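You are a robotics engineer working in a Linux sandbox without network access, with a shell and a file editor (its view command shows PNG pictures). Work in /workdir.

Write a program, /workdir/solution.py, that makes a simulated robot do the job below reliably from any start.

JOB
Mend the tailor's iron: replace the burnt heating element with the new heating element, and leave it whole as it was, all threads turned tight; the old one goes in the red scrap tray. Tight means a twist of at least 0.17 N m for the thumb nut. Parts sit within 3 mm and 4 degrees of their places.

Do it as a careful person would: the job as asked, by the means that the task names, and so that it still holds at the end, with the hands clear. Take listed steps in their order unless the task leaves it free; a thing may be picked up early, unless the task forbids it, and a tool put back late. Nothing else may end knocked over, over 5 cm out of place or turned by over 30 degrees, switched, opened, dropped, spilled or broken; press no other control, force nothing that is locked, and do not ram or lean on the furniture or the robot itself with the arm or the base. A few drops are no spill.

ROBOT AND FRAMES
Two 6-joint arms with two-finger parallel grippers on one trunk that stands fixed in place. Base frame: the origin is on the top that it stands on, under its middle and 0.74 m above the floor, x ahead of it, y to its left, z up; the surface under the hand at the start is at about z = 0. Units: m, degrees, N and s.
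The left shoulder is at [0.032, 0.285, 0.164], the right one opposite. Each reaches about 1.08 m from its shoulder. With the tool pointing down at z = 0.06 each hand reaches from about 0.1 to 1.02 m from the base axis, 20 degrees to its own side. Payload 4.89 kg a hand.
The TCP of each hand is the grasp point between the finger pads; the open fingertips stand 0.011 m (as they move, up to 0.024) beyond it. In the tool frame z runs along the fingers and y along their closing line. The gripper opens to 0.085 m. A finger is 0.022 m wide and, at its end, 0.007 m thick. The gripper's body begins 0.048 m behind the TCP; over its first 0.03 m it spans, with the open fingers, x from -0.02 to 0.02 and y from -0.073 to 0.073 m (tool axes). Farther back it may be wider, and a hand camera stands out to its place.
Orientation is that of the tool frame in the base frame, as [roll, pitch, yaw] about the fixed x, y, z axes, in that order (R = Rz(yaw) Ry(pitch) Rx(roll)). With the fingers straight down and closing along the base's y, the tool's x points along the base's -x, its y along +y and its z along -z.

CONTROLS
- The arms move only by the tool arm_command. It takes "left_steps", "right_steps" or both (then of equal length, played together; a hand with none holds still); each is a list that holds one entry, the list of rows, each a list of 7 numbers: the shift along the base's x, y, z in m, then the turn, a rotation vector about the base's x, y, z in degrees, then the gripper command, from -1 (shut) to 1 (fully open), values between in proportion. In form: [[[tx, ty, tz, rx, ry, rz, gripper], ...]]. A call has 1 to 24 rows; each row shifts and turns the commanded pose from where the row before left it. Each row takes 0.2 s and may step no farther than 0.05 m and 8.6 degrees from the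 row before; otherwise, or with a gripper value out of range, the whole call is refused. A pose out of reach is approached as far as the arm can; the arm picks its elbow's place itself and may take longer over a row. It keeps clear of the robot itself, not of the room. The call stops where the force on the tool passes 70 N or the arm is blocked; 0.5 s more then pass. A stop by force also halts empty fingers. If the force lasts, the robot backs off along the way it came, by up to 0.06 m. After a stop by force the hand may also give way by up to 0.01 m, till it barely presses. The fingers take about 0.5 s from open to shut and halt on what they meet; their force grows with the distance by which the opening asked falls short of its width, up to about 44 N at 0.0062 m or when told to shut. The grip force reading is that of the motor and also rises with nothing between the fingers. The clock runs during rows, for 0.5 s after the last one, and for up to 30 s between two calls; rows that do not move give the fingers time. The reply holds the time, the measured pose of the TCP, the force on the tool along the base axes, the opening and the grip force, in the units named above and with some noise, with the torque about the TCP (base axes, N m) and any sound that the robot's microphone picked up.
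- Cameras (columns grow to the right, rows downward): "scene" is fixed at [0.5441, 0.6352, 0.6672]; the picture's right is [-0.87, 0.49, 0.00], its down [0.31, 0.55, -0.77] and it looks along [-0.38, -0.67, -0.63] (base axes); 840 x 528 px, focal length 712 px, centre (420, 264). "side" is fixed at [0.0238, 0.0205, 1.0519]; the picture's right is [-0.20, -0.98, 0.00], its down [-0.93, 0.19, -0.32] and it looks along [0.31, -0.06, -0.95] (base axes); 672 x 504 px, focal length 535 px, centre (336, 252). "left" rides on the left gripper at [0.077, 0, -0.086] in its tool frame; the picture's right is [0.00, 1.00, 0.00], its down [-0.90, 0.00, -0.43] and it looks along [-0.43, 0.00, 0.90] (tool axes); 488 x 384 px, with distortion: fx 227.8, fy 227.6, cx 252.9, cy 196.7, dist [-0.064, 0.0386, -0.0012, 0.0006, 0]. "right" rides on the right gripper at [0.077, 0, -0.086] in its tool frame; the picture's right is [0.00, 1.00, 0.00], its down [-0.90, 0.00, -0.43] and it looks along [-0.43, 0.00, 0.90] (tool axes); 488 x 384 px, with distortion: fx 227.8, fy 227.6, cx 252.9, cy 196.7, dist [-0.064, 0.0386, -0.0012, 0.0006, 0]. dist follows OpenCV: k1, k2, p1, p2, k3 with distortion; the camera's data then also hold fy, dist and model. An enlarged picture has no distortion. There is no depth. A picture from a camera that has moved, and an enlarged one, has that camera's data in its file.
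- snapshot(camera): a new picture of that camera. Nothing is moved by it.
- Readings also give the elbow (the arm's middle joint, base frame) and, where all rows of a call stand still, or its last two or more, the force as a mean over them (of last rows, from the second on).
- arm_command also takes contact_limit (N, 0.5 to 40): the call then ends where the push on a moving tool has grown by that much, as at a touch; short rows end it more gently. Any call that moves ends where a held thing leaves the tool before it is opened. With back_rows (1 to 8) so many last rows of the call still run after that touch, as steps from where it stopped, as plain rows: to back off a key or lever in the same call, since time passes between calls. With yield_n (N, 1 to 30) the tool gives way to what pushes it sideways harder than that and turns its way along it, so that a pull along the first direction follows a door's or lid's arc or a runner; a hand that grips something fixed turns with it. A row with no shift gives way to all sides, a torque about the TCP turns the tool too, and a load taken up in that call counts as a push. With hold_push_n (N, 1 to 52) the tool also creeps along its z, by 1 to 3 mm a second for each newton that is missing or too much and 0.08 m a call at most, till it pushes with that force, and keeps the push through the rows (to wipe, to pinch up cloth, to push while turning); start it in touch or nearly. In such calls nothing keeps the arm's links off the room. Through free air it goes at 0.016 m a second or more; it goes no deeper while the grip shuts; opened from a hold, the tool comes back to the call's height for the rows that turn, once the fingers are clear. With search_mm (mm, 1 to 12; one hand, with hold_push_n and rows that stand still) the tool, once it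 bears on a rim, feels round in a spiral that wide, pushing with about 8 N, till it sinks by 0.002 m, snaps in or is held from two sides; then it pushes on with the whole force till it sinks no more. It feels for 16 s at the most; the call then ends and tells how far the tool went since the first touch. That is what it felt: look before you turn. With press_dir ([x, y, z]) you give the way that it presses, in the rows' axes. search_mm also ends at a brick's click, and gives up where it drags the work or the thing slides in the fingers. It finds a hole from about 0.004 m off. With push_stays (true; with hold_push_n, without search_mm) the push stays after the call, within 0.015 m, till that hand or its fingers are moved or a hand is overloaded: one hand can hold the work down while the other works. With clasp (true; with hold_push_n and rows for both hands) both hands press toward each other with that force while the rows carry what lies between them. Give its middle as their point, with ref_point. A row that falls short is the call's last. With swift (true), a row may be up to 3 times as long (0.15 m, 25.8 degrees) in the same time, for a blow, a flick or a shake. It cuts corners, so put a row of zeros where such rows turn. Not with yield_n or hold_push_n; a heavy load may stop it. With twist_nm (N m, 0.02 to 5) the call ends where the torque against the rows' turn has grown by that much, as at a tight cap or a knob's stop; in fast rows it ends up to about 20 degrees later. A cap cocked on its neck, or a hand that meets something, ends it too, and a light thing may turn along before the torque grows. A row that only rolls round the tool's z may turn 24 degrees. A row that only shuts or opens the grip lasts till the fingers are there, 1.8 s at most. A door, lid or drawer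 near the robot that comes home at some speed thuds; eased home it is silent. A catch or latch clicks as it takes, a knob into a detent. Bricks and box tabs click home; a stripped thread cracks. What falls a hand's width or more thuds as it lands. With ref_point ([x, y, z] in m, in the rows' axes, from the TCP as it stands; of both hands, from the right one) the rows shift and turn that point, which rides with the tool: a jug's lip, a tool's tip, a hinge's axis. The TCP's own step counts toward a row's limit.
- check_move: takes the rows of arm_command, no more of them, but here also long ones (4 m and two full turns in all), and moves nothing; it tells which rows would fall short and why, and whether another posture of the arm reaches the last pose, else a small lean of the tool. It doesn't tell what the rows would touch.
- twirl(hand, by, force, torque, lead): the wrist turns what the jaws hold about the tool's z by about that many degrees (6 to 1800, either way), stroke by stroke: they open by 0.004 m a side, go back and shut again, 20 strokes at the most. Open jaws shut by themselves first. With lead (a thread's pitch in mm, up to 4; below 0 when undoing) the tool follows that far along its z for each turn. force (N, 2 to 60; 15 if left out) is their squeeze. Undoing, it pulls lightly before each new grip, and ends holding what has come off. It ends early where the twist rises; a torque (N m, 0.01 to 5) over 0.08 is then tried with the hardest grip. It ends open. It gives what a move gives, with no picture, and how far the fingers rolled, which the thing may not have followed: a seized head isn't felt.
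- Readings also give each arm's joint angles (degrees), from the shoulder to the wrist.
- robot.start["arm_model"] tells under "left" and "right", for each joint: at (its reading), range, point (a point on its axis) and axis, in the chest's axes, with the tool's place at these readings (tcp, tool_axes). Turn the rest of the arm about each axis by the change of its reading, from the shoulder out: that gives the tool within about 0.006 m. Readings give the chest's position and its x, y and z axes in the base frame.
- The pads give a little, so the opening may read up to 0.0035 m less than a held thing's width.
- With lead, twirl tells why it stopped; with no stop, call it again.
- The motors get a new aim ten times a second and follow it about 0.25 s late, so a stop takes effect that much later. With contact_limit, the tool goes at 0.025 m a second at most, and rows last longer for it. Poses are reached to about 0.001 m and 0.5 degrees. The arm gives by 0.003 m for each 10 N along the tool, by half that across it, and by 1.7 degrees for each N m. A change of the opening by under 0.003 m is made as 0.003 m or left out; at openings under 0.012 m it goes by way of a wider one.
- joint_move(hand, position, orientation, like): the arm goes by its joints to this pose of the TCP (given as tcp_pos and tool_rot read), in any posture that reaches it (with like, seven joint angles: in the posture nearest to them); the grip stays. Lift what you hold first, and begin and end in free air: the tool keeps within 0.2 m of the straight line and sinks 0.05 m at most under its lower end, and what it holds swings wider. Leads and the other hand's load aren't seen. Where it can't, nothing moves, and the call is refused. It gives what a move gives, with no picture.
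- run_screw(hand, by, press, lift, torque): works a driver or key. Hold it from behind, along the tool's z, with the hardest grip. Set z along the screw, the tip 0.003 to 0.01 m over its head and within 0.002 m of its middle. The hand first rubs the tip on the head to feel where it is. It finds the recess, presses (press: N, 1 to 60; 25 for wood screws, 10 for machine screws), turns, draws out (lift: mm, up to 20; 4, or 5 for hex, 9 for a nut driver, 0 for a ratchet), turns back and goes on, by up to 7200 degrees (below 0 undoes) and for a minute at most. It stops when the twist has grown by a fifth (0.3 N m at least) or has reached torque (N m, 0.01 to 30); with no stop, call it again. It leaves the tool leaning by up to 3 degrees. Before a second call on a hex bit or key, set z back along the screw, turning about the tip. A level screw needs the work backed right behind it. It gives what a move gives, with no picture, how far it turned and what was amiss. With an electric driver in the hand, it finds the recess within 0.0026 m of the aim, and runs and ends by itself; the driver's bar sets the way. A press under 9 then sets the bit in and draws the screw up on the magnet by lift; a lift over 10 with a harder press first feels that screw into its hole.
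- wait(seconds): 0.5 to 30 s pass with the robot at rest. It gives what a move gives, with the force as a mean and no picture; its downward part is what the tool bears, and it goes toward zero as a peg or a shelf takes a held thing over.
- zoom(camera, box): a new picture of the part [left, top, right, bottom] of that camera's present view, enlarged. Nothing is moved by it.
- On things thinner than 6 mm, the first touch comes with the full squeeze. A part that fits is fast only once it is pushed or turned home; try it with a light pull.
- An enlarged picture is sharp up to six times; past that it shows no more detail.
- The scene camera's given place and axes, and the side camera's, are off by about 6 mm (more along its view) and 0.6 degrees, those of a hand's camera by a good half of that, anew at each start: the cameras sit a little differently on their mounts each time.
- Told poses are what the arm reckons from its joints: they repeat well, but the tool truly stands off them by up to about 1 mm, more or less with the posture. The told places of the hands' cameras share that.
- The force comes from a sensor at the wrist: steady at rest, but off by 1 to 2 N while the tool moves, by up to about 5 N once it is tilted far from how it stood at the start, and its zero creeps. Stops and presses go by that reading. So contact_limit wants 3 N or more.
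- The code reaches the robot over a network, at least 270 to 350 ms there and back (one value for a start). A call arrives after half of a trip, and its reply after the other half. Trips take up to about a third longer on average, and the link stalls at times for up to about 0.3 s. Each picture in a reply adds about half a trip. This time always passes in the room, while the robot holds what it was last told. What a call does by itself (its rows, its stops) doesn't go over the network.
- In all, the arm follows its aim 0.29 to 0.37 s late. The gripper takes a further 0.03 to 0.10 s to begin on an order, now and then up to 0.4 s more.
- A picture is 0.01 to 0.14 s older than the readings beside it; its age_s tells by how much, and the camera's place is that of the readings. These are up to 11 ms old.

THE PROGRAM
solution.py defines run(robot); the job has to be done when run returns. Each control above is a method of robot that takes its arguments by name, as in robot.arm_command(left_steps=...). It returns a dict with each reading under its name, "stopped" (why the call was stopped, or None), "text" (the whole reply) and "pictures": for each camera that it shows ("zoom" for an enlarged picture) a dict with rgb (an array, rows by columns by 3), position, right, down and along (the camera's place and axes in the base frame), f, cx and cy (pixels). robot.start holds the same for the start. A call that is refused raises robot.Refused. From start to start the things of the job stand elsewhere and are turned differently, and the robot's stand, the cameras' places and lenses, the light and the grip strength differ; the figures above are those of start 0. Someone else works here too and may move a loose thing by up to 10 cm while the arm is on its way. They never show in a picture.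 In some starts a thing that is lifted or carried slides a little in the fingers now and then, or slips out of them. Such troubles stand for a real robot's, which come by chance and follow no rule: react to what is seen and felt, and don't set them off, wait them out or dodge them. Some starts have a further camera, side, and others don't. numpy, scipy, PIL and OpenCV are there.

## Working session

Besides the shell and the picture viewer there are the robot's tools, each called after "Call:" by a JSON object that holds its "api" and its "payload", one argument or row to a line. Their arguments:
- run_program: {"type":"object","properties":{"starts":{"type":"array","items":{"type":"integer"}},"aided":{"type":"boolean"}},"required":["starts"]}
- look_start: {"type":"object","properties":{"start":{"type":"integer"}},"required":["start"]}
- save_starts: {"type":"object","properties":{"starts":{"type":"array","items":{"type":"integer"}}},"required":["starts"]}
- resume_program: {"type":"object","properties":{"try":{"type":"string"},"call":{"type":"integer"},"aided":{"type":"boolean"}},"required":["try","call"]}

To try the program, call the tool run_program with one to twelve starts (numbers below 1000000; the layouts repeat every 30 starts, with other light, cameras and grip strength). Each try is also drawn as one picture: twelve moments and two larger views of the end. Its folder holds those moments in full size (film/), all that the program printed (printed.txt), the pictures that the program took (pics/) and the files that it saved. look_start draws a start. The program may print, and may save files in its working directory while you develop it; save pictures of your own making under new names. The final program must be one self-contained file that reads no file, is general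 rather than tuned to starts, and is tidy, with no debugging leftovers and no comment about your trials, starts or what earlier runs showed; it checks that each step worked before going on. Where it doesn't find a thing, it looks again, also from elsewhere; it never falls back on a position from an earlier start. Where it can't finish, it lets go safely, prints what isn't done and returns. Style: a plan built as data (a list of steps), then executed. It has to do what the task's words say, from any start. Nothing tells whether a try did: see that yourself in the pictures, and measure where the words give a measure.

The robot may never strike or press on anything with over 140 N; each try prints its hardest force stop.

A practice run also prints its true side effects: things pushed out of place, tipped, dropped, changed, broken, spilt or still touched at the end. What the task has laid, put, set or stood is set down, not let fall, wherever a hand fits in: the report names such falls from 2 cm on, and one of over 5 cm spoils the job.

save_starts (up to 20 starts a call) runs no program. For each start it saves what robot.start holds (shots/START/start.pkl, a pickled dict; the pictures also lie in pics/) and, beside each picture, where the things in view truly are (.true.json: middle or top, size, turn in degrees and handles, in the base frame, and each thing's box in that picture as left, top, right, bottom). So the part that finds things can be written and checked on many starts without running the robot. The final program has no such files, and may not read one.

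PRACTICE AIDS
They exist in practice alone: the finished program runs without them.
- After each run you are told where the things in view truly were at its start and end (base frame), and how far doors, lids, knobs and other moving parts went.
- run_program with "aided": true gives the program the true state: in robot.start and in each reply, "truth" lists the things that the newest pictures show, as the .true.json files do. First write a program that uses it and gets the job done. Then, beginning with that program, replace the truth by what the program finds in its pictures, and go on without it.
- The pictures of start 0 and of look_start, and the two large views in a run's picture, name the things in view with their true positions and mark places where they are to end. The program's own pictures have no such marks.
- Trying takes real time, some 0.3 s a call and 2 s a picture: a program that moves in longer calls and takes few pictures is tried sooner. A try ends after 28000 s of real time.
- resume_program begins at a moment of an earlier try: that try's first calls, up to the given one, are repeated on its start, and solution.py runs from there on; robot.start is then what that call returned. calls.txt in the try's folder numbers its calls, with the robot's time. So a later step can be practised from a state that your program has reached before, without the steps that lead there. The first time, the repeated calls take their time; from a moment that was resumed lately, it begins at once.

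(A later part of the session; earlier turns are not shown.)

```bash
cd /workdir; cat src/i_*.py; cat my/debug.py my/build.sh my/pic.py my/resume.sh my/keep.sh; ls runs data
```

```text
# ------------------------------------------------------------------ hood and elements

def find_part(bench, thing):
    """Looks for the part from high up. A second picture from beside the first settles its height."""
    for hand, view, point in bench.overlooks(thing.place):
        for guess in locate([view], thing.part, point, 0.25, [thing.place])[:2]:
            views = [view, hand.overlook(point + np.copysign(0.15, guess[1, 3] - point[1]) * Y)]
            for place in locate(views, thing.part, guess[:3, 3], 0.06, [guess, thing.place]):
                thing.place = place
                return
    raise Trouble(f"the {thing.part.name} is nowhere to be seen")


def grips_on(thing):
    """The hood is taken by its handle, an element by the ends or the sides of its terminal block."""
    if thing.part is HOOD:
        return [grip_on(thing, 0.06, 0.028, 0.024, yaw, lean) for lean, yaw in product((0, 15), (180, 0))]
    return [grip_on(thing, 6 * MM, 0.036 if yaw % 180 else 0.022, 0.018, yaw, lean)
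            for lean, yaw in product((0, 15, 30), (-90, 90, 0, 180))]


def part_way(bench, start, goal):
    return way_over(bench, level(start[:3, 3], yaw_of(start)), goal, CARRY_HEIGHT)


def choose_grip(bench, thing, goal):
    """Finds the part and a grip that takes it to the goal, with the camera away from the leaflet."""
    find_part(bench, thing)
    hand = bench.use(thing.side)
    for grip in sorted(grips_on(thing), key=lambda grip: (thing.place @ grip.tool)[0, 0] > 0.3):
        over, down = way_down(hand, thing.place @ grip.tool)
        onward = [place @ grip.tool for place in (*part_way(bench, thing.place, goal), goal)]
        if hand.reaches(over + down + onward):
            return hand, grip
    raise Trouble(f"the {thing.part.name} lies out of reach")


def pick_up(hand, grip):
    """Looks at the part from close by, takes it and lifts it clear of the studs."""
    thing = grip.thing
    for _ in range(3):
        hand.travel(backed(thing.place @ grip.tool, STANDOFF), grip.width + grip.slack)
        guess, place = thing.place, inspect(hand, thing.part, thing.place)
        if place is None:
            break
        thing.place = place
        if gap(place, guess)[0] < 6 * MM:
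            take(hand, grip, place)
            lift(hand, CARRY_HEIGHT + thing.part.radius * np.linalg.norm(place[2, :2]))
            measure_grip(hand)
            return
    raise Trouble(f"the {thing.part.name} is not where it was")


def put_aside(bench, hand):
    """Sets the held part down at its home."""
    thing = hand.grip.thing
    bring(hand, part_way(bench, held_place(hand), thing.home))
    measure_grip(hand)
    bring(hand, [at_height(thing.home, CARRY_HEIGHT)])
    set_down(hand, thing.home)
    place = inspect(hand, thing.part, thing.home)
    if place is None:
        raise Trouble(f"the {thing.part.name} is not where it was put")
    thing.place = place


def measure_studs(bench, hand, grip):
    """Sets the iron's pose right, as seen from where the hand will bring a part to it."""
    hand.travel(at_height(bench.iron @ grip.tool, 0.19))
    views = [hand.look(bench.iron[:3, 3], 0.12)]
    iron, score = fit_pose(views, sole_edges, bench.iron, (3 * MM, 3 * MM, 0, 0, 0, 1.5), 5 * MM)
    if score > 0.5:
        bench.iron = iron


def press_home(bench, hand):
    """Lowers the held part till it bears on something. Returns how far above its seat it is seen."""
    hand.feel([shifted(bench.iron, -7 * MM * Z) @ hand.grip.tool], 8, 2 * MM)
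    measure_grip(hand)
    return held_place(hand)[2, 3] - SOLE_TOP


def wiggle(hand):
    middle = shifted(hand.aim, -1 * MM * Z)
    hand.follow([shifted(middle, 3 * MM * way) for way in (X, -X, Y, -Y, ORIGIN) for _ in range(3)])


def lower_on_studs(bench, hand):
    """Lowers the held part, which hovers over the iron, onto the studs. Returns whether it is home."""
    for _ in range(3):
        measure_grip(hand)
        bring(hand, [at_height(bench.iron, height) for height in (CARRY_HEIGHT, CARRY_HEIGHT - 8 * MM)])
        short = press_home(bench, hand)
        for _ in range(2):
            if 1 * MM < short < 0.03:
                wiggle(hand)
                short = press_home(bench, hand)
        if short < 3 * MM:
            return True
        lift(hand, CARRY_HEIGHT)
    return False


def is_in_tray(bench, thing):
    """Looks at the tray and the element, and tells whether the one lies within the other."""
    find_tray(bench)
    find_part(bench, thing)
    outline = carry(inverse(bench.tray) @ thing.place, mirrored(PLATE, 0)[:, :3])
    return np.all(np.abs(outline) < (0.147, 0.077, 0.025))


# ------------------------------------------------------------------ the steps

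def clear_hands(bench):
    for hand in bench.hands.values():
        hand.withdraw()


def find_iron(bench):
    for _, view, point in bench.overlooks(pose((0.28, 0, 0))):
        for iron in locate([view], CLOSED_IRON, point, 0.3):
            bench.iron = level((*iron[:2, 3], SOLE_TOP), yaw_of(iron))
            return
    raise Trouble("the iron is nowhere to be seen")


def calibrate(bench, nut):
    """Finds how a hand's camera truly sits, by rolling it about that hand's nut at two heights."""
    hand, seat = bench.use(nut.side), bench.seat(nut)
    hand.table_colour = hand.overlook(seat[:3, 3]).table_colour
    views = []
    for height, yaws, radius in ((0.30, (-85, 0, 85), 0.11), (HOVER, (85, 0, -85), 0.06)):
        for yaw in yaws:
            hand.hover((*seat[:2, 3], height), yaw_of(seat) + yaw + 5 * bench.attempt)
            views.append(hand.look(carry(seat, -0.4 * radius * X), radius))
    lens_fix, iron, score = np.eye(4), bench.iron, 0.0
    for reach in (9 * MM, 4 * MM):
        terms = [(view, CLOSED_IRON.edges, lambda p, view=view: inverse(
            view.told @ lens_fix @ pose(p[:3], p[3:6])) @ iron @ pose(p[6:9], p[9:])) for view in views]
        values, score = fit(terms, [4 * MM] * 3 + [0.4] * 3 + [5 * MM, 5 * MM, 0, 0.1, 0.1, 2], reach)
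        lens_fix, iron = lens_fix @ pose(values[:3], values[3:6]), iron @ pose(values[6:9], values[9:])
    if score < CLOSED_IRON.least_score:
        find_iron(bench)
        raise Trouble(f"the {nut.side} camera's pictures of the iron do not agree")
    hand.lens_fix, bench.iron = lens_fix, level(iron[:3, 3], yaw_of(iron))


def find_tray(bench):
    for _, view, point in bench.overlooks(bench.spot(-0.26, 0.05, 0)):
        tray = locate_tray(view, point)
        if tray is not None:
            bench.tray = tray
            return
    raise Trouble("the scrap tray is nowhere to be seen")


def choose_homes(bench):
    """Notes where the parts are now, and picks free places to set the nuts and the hood aside."""
    for thing in bench.things.values():
        thing.place = bench.spot(0.3, 0.02, 0) if thing.part is NEW else bench.seat(thing)
    spots_left = [bench.spot(-0.16, 0, 0, 180), bench.spot(0.132, 0.055, BOARD_TOP, -90),
                  bench.spot(0.132, -0.055, BOARD_TOP, 90)]
    for nut in (bench.things["tip nut"], bench.things["heel nut"]):
        spots_left.sort(key=lambda spot: (clearance(bench, nut_grip(nut), spot) < 3,
                                          round(flat_gap(spot, nut.place), 1)))
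        nut.home = spots_left.pop(0)
    bench.things["hood"].home = bench.spot(-0.38, np.clip(bench.local(bench.tray)[1] + 0.235, 0.28, 0.35), 0)


def remove_nut(bench, nut):
    find_nut(bench, nut)
    park_nut(bench, nut)


def remove_part(bench, thing):
    hand, grip = choose_grip(bench, thing, thing.home)
    pick_up(hand, grip)
    put_aside(bench, hand)


def scrap(bench, thing):
    find_tray(bench)
    thing.home = (level((*bench.tray[:2, 3], TRAY_FLOOR), 180 + wrap(2 * yaw_of(bench.tray)) / 2)
                  @ pose(-15 * MM * X))
    remove_part(bench, thing)
    if not is_in_tray(bench, thing):
        raise Trouble(f"the {thing.part.name} does not lie within the tray")


def keep_scrapped(bench, thing):
    if not is_in_tray(bench, thing):
        scrap(bench, thing)


def fit_part(bench, thing):
    hand, grip = choose_grip(bench, thing, bench.iron)
    thing.home = thing.place if thing.home is None else thing.home
    if flat_gap(thing.place, bench.iron) > 0.15:
        measure_studs(bench, hand, grip)
    pick_up(hand, grip)
    bring(hand, part_way(bench, held_place(hand), bench.iron))
    if not lower_on_studs(bench, hand):
        raise Trouble(f"the {thing.part.name} does not go over the studs")
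    let_go(hand)
    place = inspect(hand, thing.part, bench.iron)
    if place is None or np.any(np.greater(gap(place, bench.iron), (6 * MM, 3))):
        raise Trouble(f"the {thing.part.name} does not lie on its seat")


def fit_nut(bench, nut):
    find_nut(bench, nut)
    if not is_at(nut, bench.seat(nut), 4 * MM):
        park_nut(bench, nut)
        put_on_stud(bench, nut)
        find_nut(bench, nut)
    if not is_at(nut, bench.seat(nut), 4 * MM):
        raise Trouble("the thumb nut did not stay on its stud")
    screw_tight(bench, nut)
    find_nut(bench, nut)
    if nut.place[2, 3] > SOLE_TOP + DECK + 2 * MM:
        park_nut(bench, nut)
        raise Trouble("the thumb nut jammed before it was down")


PLAN = [
    ("make room to look", clear_hands),
    ("find the iron", find_iron),
    ("calibrate the right camera", calibrate, "tip nut"),
    ("calibrate the left camera", calibrate, "heel nut"),
    ("find the scrap tray", find_tray),
    ("choose places for the parts", choose_homes),
    ("take off the heel nut", remove_nut, "heel nut"),
    ("take off the tip nut", remove_nut, "tip nut"),
    ("take off the hood", remove_part, "hood"),
    ("put the burnt element in the tray", scrap, "burnt element"),
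    ("put in the new element", fit_part, "new element"),
    ("put on the hood", fit_part, "hood"),
    ("screw on the heel nut", fit_nut, "heel nut"),
    ("screw on the tip nut", fit_nut, "tip nut"),
    ("see that the burnt element is still in the tray", keep_scrapped, "burnt element"),
    ("take the hands clear", clear_hands),
]
ATTEMPTS = 10


def perform(robot, bench, title, action, *names):
    """Takes a step, again and again if need be. Returns whether it worked."""
    for attempt in range(ATTEMPTS):
        bench.attempt = attempt
        try:
            action(bench, *(bench.things[name] for name in names))
            return True
        except (Trouble, robot.Refused) as trouble:
            print(f"{title}: {trouble}")
        if bench.working:
            with suppress(Trouble, robot.Refused):
                recover(bench, bench.hands[bench.working])
    return False


def run(robot):
    bench = Bench(robot)
    for index, step in enumerate(PLAN):
        if not perform(robot, bench, *step):
            with suppress(Trouble, robot.Refused):
                clear_hands(bench)
            print("Not done:", "; ".join(title for title, *_ in PLAN[index:]))
            return
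    print("The iron is mended.")


# ================================================================== DEV ONLY
import pickle as _pk, json as _js, traceback as _tb, time as _tm
def _sh(T): return 'None' if T is None else f'{np.round(T[:3,3]*1e3,1).tolist()} y{yaw_of(T):.1f} t{tilt_of(T):.1f}'
def _shn(T): return 'None' if T is None else f'mid{np.round(carry(T,NUT_MIDDLE*Z)*1e3,1).tolist()} t{tilt_of(T):.0f} b{np.degrees(np.arctan2(T[1,2],T[0,2])):.0f}'
class _Robot:
    def __init__(s,r): s._r=r; s.start=r.start; s.Refused=r.Refused; s.n=0; s.troubles=0; s.log=open('log.txt','w'); s.t=0; s.seen=set()
    def news(s,t):
        k=(t['name'],tuple(t['centre']),t['yaw'],t['tilt']); r=k not in s.seen; s.seen.add(k); return r
    def say(s,*a): print(*a,file=s.log,flush=True)
    def __getattr__(s,name):
        f=getattr(s._r,name)
        def call(**k):
            s.n+=1
            if s.n>_MAXCALLS: raise _Stop()
            try: st=f(**k)
            except s.Refused as e: s.say(s.n,'REFUSED',name,e,str(k)[:300]); raise
            s.t=st.get('time',s.t)
            if name=='arm_command':
                h='left' if 'left_steps' in k else 'right'; R=np.array(k[h+'_steps'][0])
                ex=[l[:150] for l in st['text'].split('\n') if l and not l.startswith(('left_','right_','chest','time','stopped','stops so','hardest')) and 'joints allow' not in l]
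                s.say(s.n,st['time'],h[0],len(R),'d',np.round(R[:,:3].sum(0)*1e3,1).tolist(),round(R[:,5].sum()),{a:b for a,b in k.items() if 'steps' not in a} or '','->',np.round(np.array(st[h+'_tcp_pos'])*1e3,1).tolist(),st[h+'_tool_rot'],'F',st[h+'_force'],'T',st[h+'_wrist_torque'],'w',st[h+'_gripper_width'],'j6',st[h+'_joint angles'][-1],(st['stopped'] or '').replace(' hand','').replace('the force on the tool changed by as much as was asked','touch').replace('the commanded pose','cmd').replace('stopped in ','')[:90],ex or '')
            elif name=='check_move': s.say(s.n,name,st['text'][:200].replace('\n',' '))
            else: s.say(s.n,name,k,' '.join(f"[{t['name'].split()[t['name'][0] in 'its']} {[round(c*1e3) for c in t['centre']]} {t['yaw']:.0f} {t['tilt']}]" for t in st.get('truth',[]) if 'centre' in t and s.news(t)))
            return st
        return call
_R=None
def _wrap(name,fmt):
    f=globals()[name]
    def g(*a,**k):
        r=f(*a,**k); _R.say('   #',name,fmt(r,*a,**k)); return r
    globals()[name]=g
def _meta(**k): open('meta.jsonl','a').write(_js.dumps(k)+'\n')
_ref0=refine
def refine(v,p,g,*a,**k):
    r=_ref0(v,p,g,*a,**k)
    for w in v: _meta(n=w.n,part=p.name,T=r[0].tolist(),guess=g.tolist(),s=r[1])
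    _R.say('   # refine',p.name,(_shn if p is NUT else _sh)(r[0]),f's{r[1]:.2f} guess',(_shn if p is NUT else _sh)(g)); return r
_wrap('locate',lambda r,v,p,*a,**k:f'{p.name} {len(r)} hits')
_wrap('locate_tray',lambda r,*a,**k:_sh(r))
_wrap('identify_nut',lambda r,*a,**k:_shn(r))
_mg0=measure_grip
def measure_grip(h,*a,**k):
    g=h.grip; _mg0(h,*a,**k); _R.say('   # measure_grip',g.thing.part.name,'moved',_sh(g.tool@inverse(h.grip.tool)))
_wrap('measure_studs',lambda r,b,*a,**k:_sh(b.iron))
_wrap('find_stud',lambda r,h,g,**k:_sh(r)+' guess '+_sh(g))
_wrap('take_loose_nut',lambda r,b,n:f'{r[0].side} clearance {clearance(b,r[0].grip,n.place):.1f} tool {_sh(n.tried[-1])} goal {_shn(r[1])}')
_look0=Hand.look
def _look(h,*a,**k):
    v=_look0(h,*a,**k); v.n=_R.n; _meta(n=v.n,fix=h.lens_fix.tolist(),w=h.width,tool=h.tool.tolist(),tc=v.table_colour.tolist()); return v
Hand.look=_look
_run0=run
_RESUME=None
_DROPS={}
_bring0=bring
def bring(hand,places,*a,**k):
    "practice only: lets the part fall on its way, to exercise the recovery"
    left=_DROPS.get(_R.step)
    if left and len(places)>2:
        share=left.pop(0)
        if share is not None:
            way=hand.route([p@hand.grip.tool for p in places],stride=0.005)
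            way=[hand.aim]+way; d=np.cumsum([0]+[gap(x,y)[0] for x,y in zip(way,way[1:])])
            stop=way[min(int(np.searchsorted(d,share*d[-1])),len(way)-1)]
            hand.go(stop); g=hand.grip; hand.grip=None; _R.say('   # DROP at',_sh(hand.tool@inverse(g.tool)))
            hand.follow([hand.aim]*5,[g.width+.012]*3+[0,0]); hand.grip=g
            hand.set_opening(0)
    return _bring0(hand,places,*a,**k)
def _dump(b):
    return dict(b={k:v for k,v in vars(b).items() if k not in('hands','things')},t={n:{k:v for k,v in vars(t).items() if k!='part'} for n,t in b.things.items()},
                h={n:{k:(None if k=='grip' else v) for k,v in vars(h).items() if k not in('robot','lens')} for n,h in b.hands.items()})
def run(robot):
    global _R,PLAN,Bench,Hand
    _R=_Robot(robot); plan=[]
    if _SETUP: _SETUP(robot)
    for i,(name,action,*args) in enumerate(PLAN):
        def act(b,*a,i=i,name=name,action=action):
            _R.step=i; _R.say('=====',i,name,'call',_R.n,'attempt',b.attempt)
            open(f'state{i}_{_R.n}.pkl','wb').write(_pk.dumps(_dump(b)))
            try: action(b,*a)
            except Trouble as e:
                _R.say('!!!!!',e); print(f'[{_R.n}]',end=' '); _R.troubles+=1
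                if _R.troubles>_MAXTROUBLE: print(e); raise _Stop()
                raise
            except Exception: _R.say(_tb.format_exc()); raise
            if action is calibrate:
                F=b.hands[a[0].side].lens_fix; _R.say('   # fix',np.round(F[:3,3]*1e3,2),np.round(turn_between(np.eye(4),F),2),_sh(b.iron))
        plan.append((name,act,*args))
    if _RESUME:
        first,blob,n0=_RESUME; st=_pk.loads(blob); plan=plan[first:]; _R.n=n0
        def init(h,robot,side):
            vars(h).update(st['h'][side]); h.robot=robot; h.lens=dict(rgb=np.zeros((384,488,3)),f=227.8,cx=252.9,cy=196.7)
        Hand.__init__=init
        def Bench(robot,B=Bench):
            b=B(robot); vars(b).update(st['b'])
            for n,d in st['t'].items(): vars(b.things[n]).update(d)
            return b
    PLAN=plan[:_STOP]
    try: _run0(_R)
    except _Stop: print('DEV STOP')
    print('calls',_R.n,'time',_R.t,'MB',__import__('resource').getrusage(0).ru_maxrss//1000)
_STOP=None
_SETUP=None
class _Stop(BaseException): pass
_MAXCALLS=800
_MAXTROUBLE=4
#!/bin/bash
# build.sh final | dev [extra.py]
cd /workdir
if [ "$1" = final ]; then cat src/*.py > solution.py; else cat src/*.py my/debug.py $2 > solution.py; fi
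python3 -c "import ast;ast.parse(open('/workdir/solution.py').read())" && wc -l solution.py
from dev import *
import re,os
def folder(r): return r if '/' in r else f'/workdir/runs/{r}'
def files(r):
    d=folder(r); calls=[int(l.split()[0]) for l in open(d+'/log.txt') if re.match(r'\d+ zoom',l)]
    fs=sorted(glob.glob(d+'/pics/*zoom.png')+glob.glob(d+'/*zoom.png'),key=lambda f:int(os.path.basename(f).split('_')[0]))
    return dict(zip(calls,fs[-len(calls):]))
def metas(r):
    f=folder(r)+'/meta.jsonl'; return [json.loads(l) for l in open(f)] if os.path.exists(f) else []
def view(r,n):
    m=[m for m in metas(r) if m['n']==n and 'fix' in m]
    return View(load(files(r)[n]),np.array(m[0]["fix"]),m[0]["w"],np.array(m[0]["tc"]) if m[0].get("tc") else None)
PARTS={p.name:p for p in list(globals().values()) if isinstance(p,Part)}
def overlay(r,n,scale=1):
    v=view(r,n); im=cv2.resize(v.rgb.astype(np.uint8),None,fx=scale,fy=scale)
    for m in metas(r):
        if m['n']==n and m.get('part') in PARTS: draw(v,PARTS[m['part']].edges,np.array(m['T']),scale,im)
    cv2.putText(im,f'{r[-8:]} {n}',(2,12),0,.45,(255,255,0)); return im
if __name__=='__main__':
    a=sys.argv[1:]; cols=int(a.pop(0)); sc=float(a.pop(0)); ims=[]
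    if os.path.exists('/tmp/m.png'): os.remove('/tmp/m.png')
    for x in a:
        if not x.isdigit(): r=x
        else: ims.append(overlay(r,int(x)))
    save(ims,'/tmp/m.png',cols,sc)
#!/bin/bash
# resume.sh RUN step [stop] [extra.py]  -> builds dev solution resuming at that plan step; prints the call number
cd /workdir; d=runs/$1; [ -d $d ] || d=data/r$1
python3 - "$d" $2 "${3:-None}" <<'P'
import sys,glob
d,step,stop=sys.argv[1:]; f=sorted(glob.glob(f'{d}/state{step}_*.pkl'),key=lambda f:int(f.split('_')[-1][:-4]))[0]; n=int(f.split('_')[-1][:-4])
open('/tmp/extra.py','w').write(f'_RESUME=({step},{open(f,"rb").read()!r},{n})\n_STOP={stop}\n'); print('call',n)
P
[ -n "$4" ] && cat $4 >> /tmp/extra.py
my/build.sh dev /tmp/extra.py
#!/bin/bash
# keep.sh 014 : copy logs and zooms of a run to data/
for d in /workdir/runs/$1_*; do t=/workdir/data/r$(basename $d); mkdir -p $t; cp $d/pics/*zoom* $d/log.txt $d/meta.jsonl $d/*.pkl $t/ 2>/dev/null; done
data:
g0
r014_start0
r014_start16
r014_start2
r014_start21
r014_start23
r014_start7
r023_start16
r024_start21
sol_026.py
src_v1
v0
v16
v2
v21
v23
v28
v6
v7

runs:
003_start0
004_start0
005_start0
006_start0
007_start0
008_start0
009_start0
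010_start0
011_start0
011_start16
011_start2
011_start21
011_start23
011_start28
011_start6
011_start7
012_start0
012_start16
012_start2
012_start7
013_start2
014_start0
014_start16
014_start2
014_start21
014_start23
014_start7
015_start16
016_start16
017_start16
018_start16
019_start16
020_start16
021_start16
022_start21
023_start16
024_start21
025_start1
025_start26
025_start28
025_start3
026_start0
026_start16
026_start2
026_start28
027_start0
027_start2
028_start0
028_start2
```

```bash
cd /workdir; ls runs/026_start28 runs/026_start28/pics | head -20; for s in 0 2 16 28; do echo "== $s"; awk '/===== 10/{f=1} /===== 11/{f=0} f' runs/026_start$s/log.txt | grep -E "zoom|#|=====|!!!" | cut -c1-220 | head -24; done
```

```text
runs/026_start28:
calls.txt
film
film.png
log.txt
meta.jsonl
pics
printed.txt
solution.py
state0_0.pkl
state10_232.pkl
state11_271.pkl
state12_298.pkl
state13_383.pkl
state14_470.pkl
state15_478.pkl
state1_2.pkl
state2_5.pkl
state3_20.pkl
state4_36.pkl
== 0
===== 10 put in the new element call 292 attempt 0
295 zoom {'camera': 'right', 'box': [0, 0, 488, 384]} 
   # refine new element [267.8, -299.5, 11.8] y-99.5 t3.9 s0.99 guess [267.8, -299.5, 11.7] y-99.5 t3.9
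   # locate new element 1 hits
297 zoom {'camera': 'right', 'box': [0, 0, 488, 384]} 
   # refine new element [267.0, -299.5, 9.8] y-99.4 t3.5 s0.90 guess [267.0, -299.4, 10.2] y-99.4 t3.5
   # locate new element 1 hits
300 zoom {'camera': 'right', 'box': [118, 57, 386, 268]} 
   # measure_studs [240.6, -17.0, 26.0] y-90.5 t0.0
302 zoom {'camera': 'right', 'box': [92, 51, 413, 304]} 
   # refine new element [267.3, -299.5, 11.3] y-99.4 t3.0 s0.96 guess [267.0, -299.5, 9.8] y-99.4 t3.5
307 zoom {'camera': 'right', 'box': [0, 0, 488, 384]} [new [265, -314, 109] -99 4]
   # refine new element [266.7, -298.5, 96.7] y-99.5 t3.2 s0.76 guess [266.5, -299.3, 95.8] y-99.5 t3.2
   # measure_grip new element moved [-0.8, 0.1, 0.9] y-0.0 t0.1
309 zoom {'camera': 'right', 'box': [0, 0, 488, 384]} [new [241, -32, 102] -90 0]
   # refine new element [241.0, -16.7, 89.3] y-90.5 t0.3 s0.76 guess [241.0, -16.5, 89.0] y-90.4 t0.1
   # measure_grip new element moved [0.2, -0.0, 0.3] y-0.1 t0.1
313 zoom {'camera': 'right', 'box': [0, 0, 488, 384]} [new [241, -32, 38] -90 0]
   # refine new element [241.7, -16.7, 25.9] y-90.6 t0.1 s0.76 guess [241.4, -16.5, 26.1] y-90.5 t0.4
   # measure_grip new element moved [0.2, 0.3, -0.2] y-0.0 t0.4
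316 zoom {'camera': 'right', 'box': [92, 51, 415, 305]} 
   # refine new element [241.8, -16.8, 25.6] y-90.7 t0.7 s0.92 guess [240.6, -17.0, 26.0] y-90.5 t0.0
== 2
===== 10 put in the new element call 442 attempt 0
445 zoom {'camera': 'right', 'box': [0, 0, 488, 384]} 
   # refine new element [221.7, -300.5, 13.8] y-178.1 t5.0 s0.91 guess [222.2, -300.7, 15.2] y-178.2 t5.3
   # locate new element 1 hits
447 zoom {'camera': 'right', 'box': [0, 0, 488, 384]} 
   # refine new element [221.6, -300.1, 12.5] y-178.0 t4.4 s0.94 guess [221.6, -300.1, 12.4] y-178.0 t4.3
   # locate new element 1 hits
458 zoom {'camera': 'right', 'box': [126, 124, 379, 323]} 
   # measure_studs [290.8, -69.3, 26.0] y-89.7 t0.0
461 zoom {'camera': 'right', 'box': [96, 52, 409, 298]} 
   # refine new element [220.6, -299.8, 10.4] y-178.0 t4.4 s0.99 guess [221.6, -300.1, 12.5] y-178.0 t4.4
467 zoom {'camera': 'right', 'box': [0, 0, 488, 384]} [new [205, -300, 111] -178 4]
   # refine new element [221.2, -299.4, 99.8] y-177.8 t4.3 s0.92 guess [220.5, -299.2, 99.0] y-178.1 t4.3
   # measure_grip new element moved [-0.8, 0.2, 0.7] y0.3 t0.3
470 zoom {'camera': 'right', 'box': [0, 0, 488, 384]} [new [292, -85, 102] -90 0]
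   # refine new element [291.8, -70.3, 89.1] y-89.6 t0.3 s0.92 guess [291.7, -69.0, 89.2] y-89.5 t0.2
   # measure_grip new element moved [1.3, 0.1, -0.1] y-0.1 t0.1
474 zoom {'camera': 'right', 'box': [0, 0, 488, 384]} [new [292, -84, 38] -90 0]
   # refine new element [291.6, -68.7, 25.6] y-89.6 t0.2 s0.84 guess [291.4, -68.9, 25.6] y-89.7 t0.4
   # measure_grip new element moved [-0.2, 0.3, -0.0] y0.1 t0.5
477 zoom {'camera': 'right', 'box': [102, 106, 405, 345]} 
   # refine new element [291.6, -68.9, 25.5] y-89.6 t0.7 s0.84 guess [290.8, -69.3, 26.0] y-89.7 t0.0
== 16
===== 10 put in the new element call 350 attempt 0
353 zoom {'camera': 'right', 'box': [0, 0, 488, 384]} 
   # refine new element [387.9, -302.1, 10.7] y-174.7 t10.9 s0.98 guess [388.0, -302.1, 10.3] y-174.7 t10.6
   # locate new element 1 hits
355 zoom {'camera': 'right', 'box': [0, 0, 488, 384]} 
   # refine new element [387.6, -302.2, 10.1] y-174.7 t11.2 s0.98 guess [387.7, -302.2, 10.2] y-174.6 t11.1
   # locate new element 1 hits
358 zoom {'camera': 'right', 'box': [119, 58, 387, 269]} 
   # measure_studs [289.6, 33.8, 26.0] y-89.4 t0.0
361 zoom {'camera': 'right', 'box': [92, 49, 413, 302]} 
   # refine new element [388.6, -302.7, 9.9] y-174.7 t11.4 s0.95 guess [387.6, -302.2, 10.1] y-174.7 t11.2
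367 zoom {'camera': 'right', 'box': [0, 0, 488, 384]} [new [374, -307, 130] -175 12] [element [330, -239, 7] -89 0]
   # refine new element [390.7, -301.8, 118.0] y-174.5 t11.4 s0.78 guess [389.1, -303.0, 118.1] y-174.7 t11.1
   # measure_grip new element moved [-1.6, -1.0, -0.3] y0.3 t0.4
370 zoom {'camera': 'right', 'box': [0, 0, 488, 384]} [new [292, 17, 103] -90 0]
   # refine new element [291.1, 33.6, 90.3] y-89.4 t0.2 s0.81 guess [289.9, 34.4, 89.5] y-89.4 t0.1
   # measure_grip new element moved [0.8, 1.1, 0.9] y0.1 t0.2
374 zoom {'camera': 'right', 'box': [0, 0, 488, 384]} [new [291, 18, 38] -90 0]
   # refine new element [290.4, 34.3, 25.8] y-89.4 t0.3 s0.76 guess [290.3, 34.0, 26.5] y-89.4 t0.4
   # measure_grip new element moved [-0.3, 0.1, -0.8] y-0.0 t0.6
377 zoom {'camera': 'right', 'box': [93, 51, 415, 304]} 
   # refine new element [290.4, 34.2, 25.7] y-89.5 t0.5 s0.92 guess [289.6, 33.8, 26.0] y-89.4 t0.0
== 28
===== 10 put in the new element call 232 attempt 0
235 zoom {'camera': 'right', 'box': [0, 0, 488, 384]} 
   # locate new element 0 hits
237 zoom {'camera': 'right', 'box': [0, 0, 488, 384]} 
   # locate new element 0 hits
239 zoom {'camera': 'right', 'box': [0, 0, 488, 384]} 
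   # locate new element 0 hits
241 zoom {'camera': 'right', 'box': [0, 0, 488, 384]} 
   # locate new element 0 hits
243 zoom {'camera': 'right', 'box': [0, 0, 488, 384]} 
   # refine new element [247.6, -398.5, 14.5] y-87.8 t11.0 s0.94 guess [247.7, -398.7, 15.6] y-87.8 t11.5
   # locate new element 1 hits
245 zoom {'camera': 'right', 'box': [0, 0, 488, 384]} 
   # refine new element [247.0, -398.1, 11.8] y-87.8 t10.6 s0.95 guess [247.0, -398.1, 11.7] y-87.8 t10.4
   # locate new element 1 hits
254 zoom {'camera': 'right', 'box': [126, 124, 380, 324]} 
   # measure_studs [290.7, -118.8, 26.0] y-90.1 t0.0
256 zoom {'camera': 'right', 'box': [97, 52, 411, 299]} 
   # refine new element [247.0, -399.2, 10.5] y-87.7 t11.6 s0.93 guess [247.0, -398.1, 11.8] y-87.8 t10.6
262 zoom {'camera': 'right', 'box': [0, 0, 488, 384]} [new [245, -415, 128] -88 12]
   # refine new element [247.0, -400.3, 115.2] y-87.6 t11.8 s0.81 guess [246.3, -399.4, 117.3] y-88.0 t11.6
   # measure_grip new element moved [0.9, 0.2, -2.2] y0.3 t0.3
264 zoom {'camera': 'right', 'box': [0, 0, 488, 384]} [new [290, -133, 102] -90 1]
   # refine new element [290.4, -118.6, 89.7] y-90.5 t0.3 s0.87 guess [290.8, -119.0, 89.0] y-90.3 t0.5
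```

```bash
cd /workdir; python3 my/pic.py 3 1 026_start28 235 237 239 241 243 245
```

```text
(no output)
```

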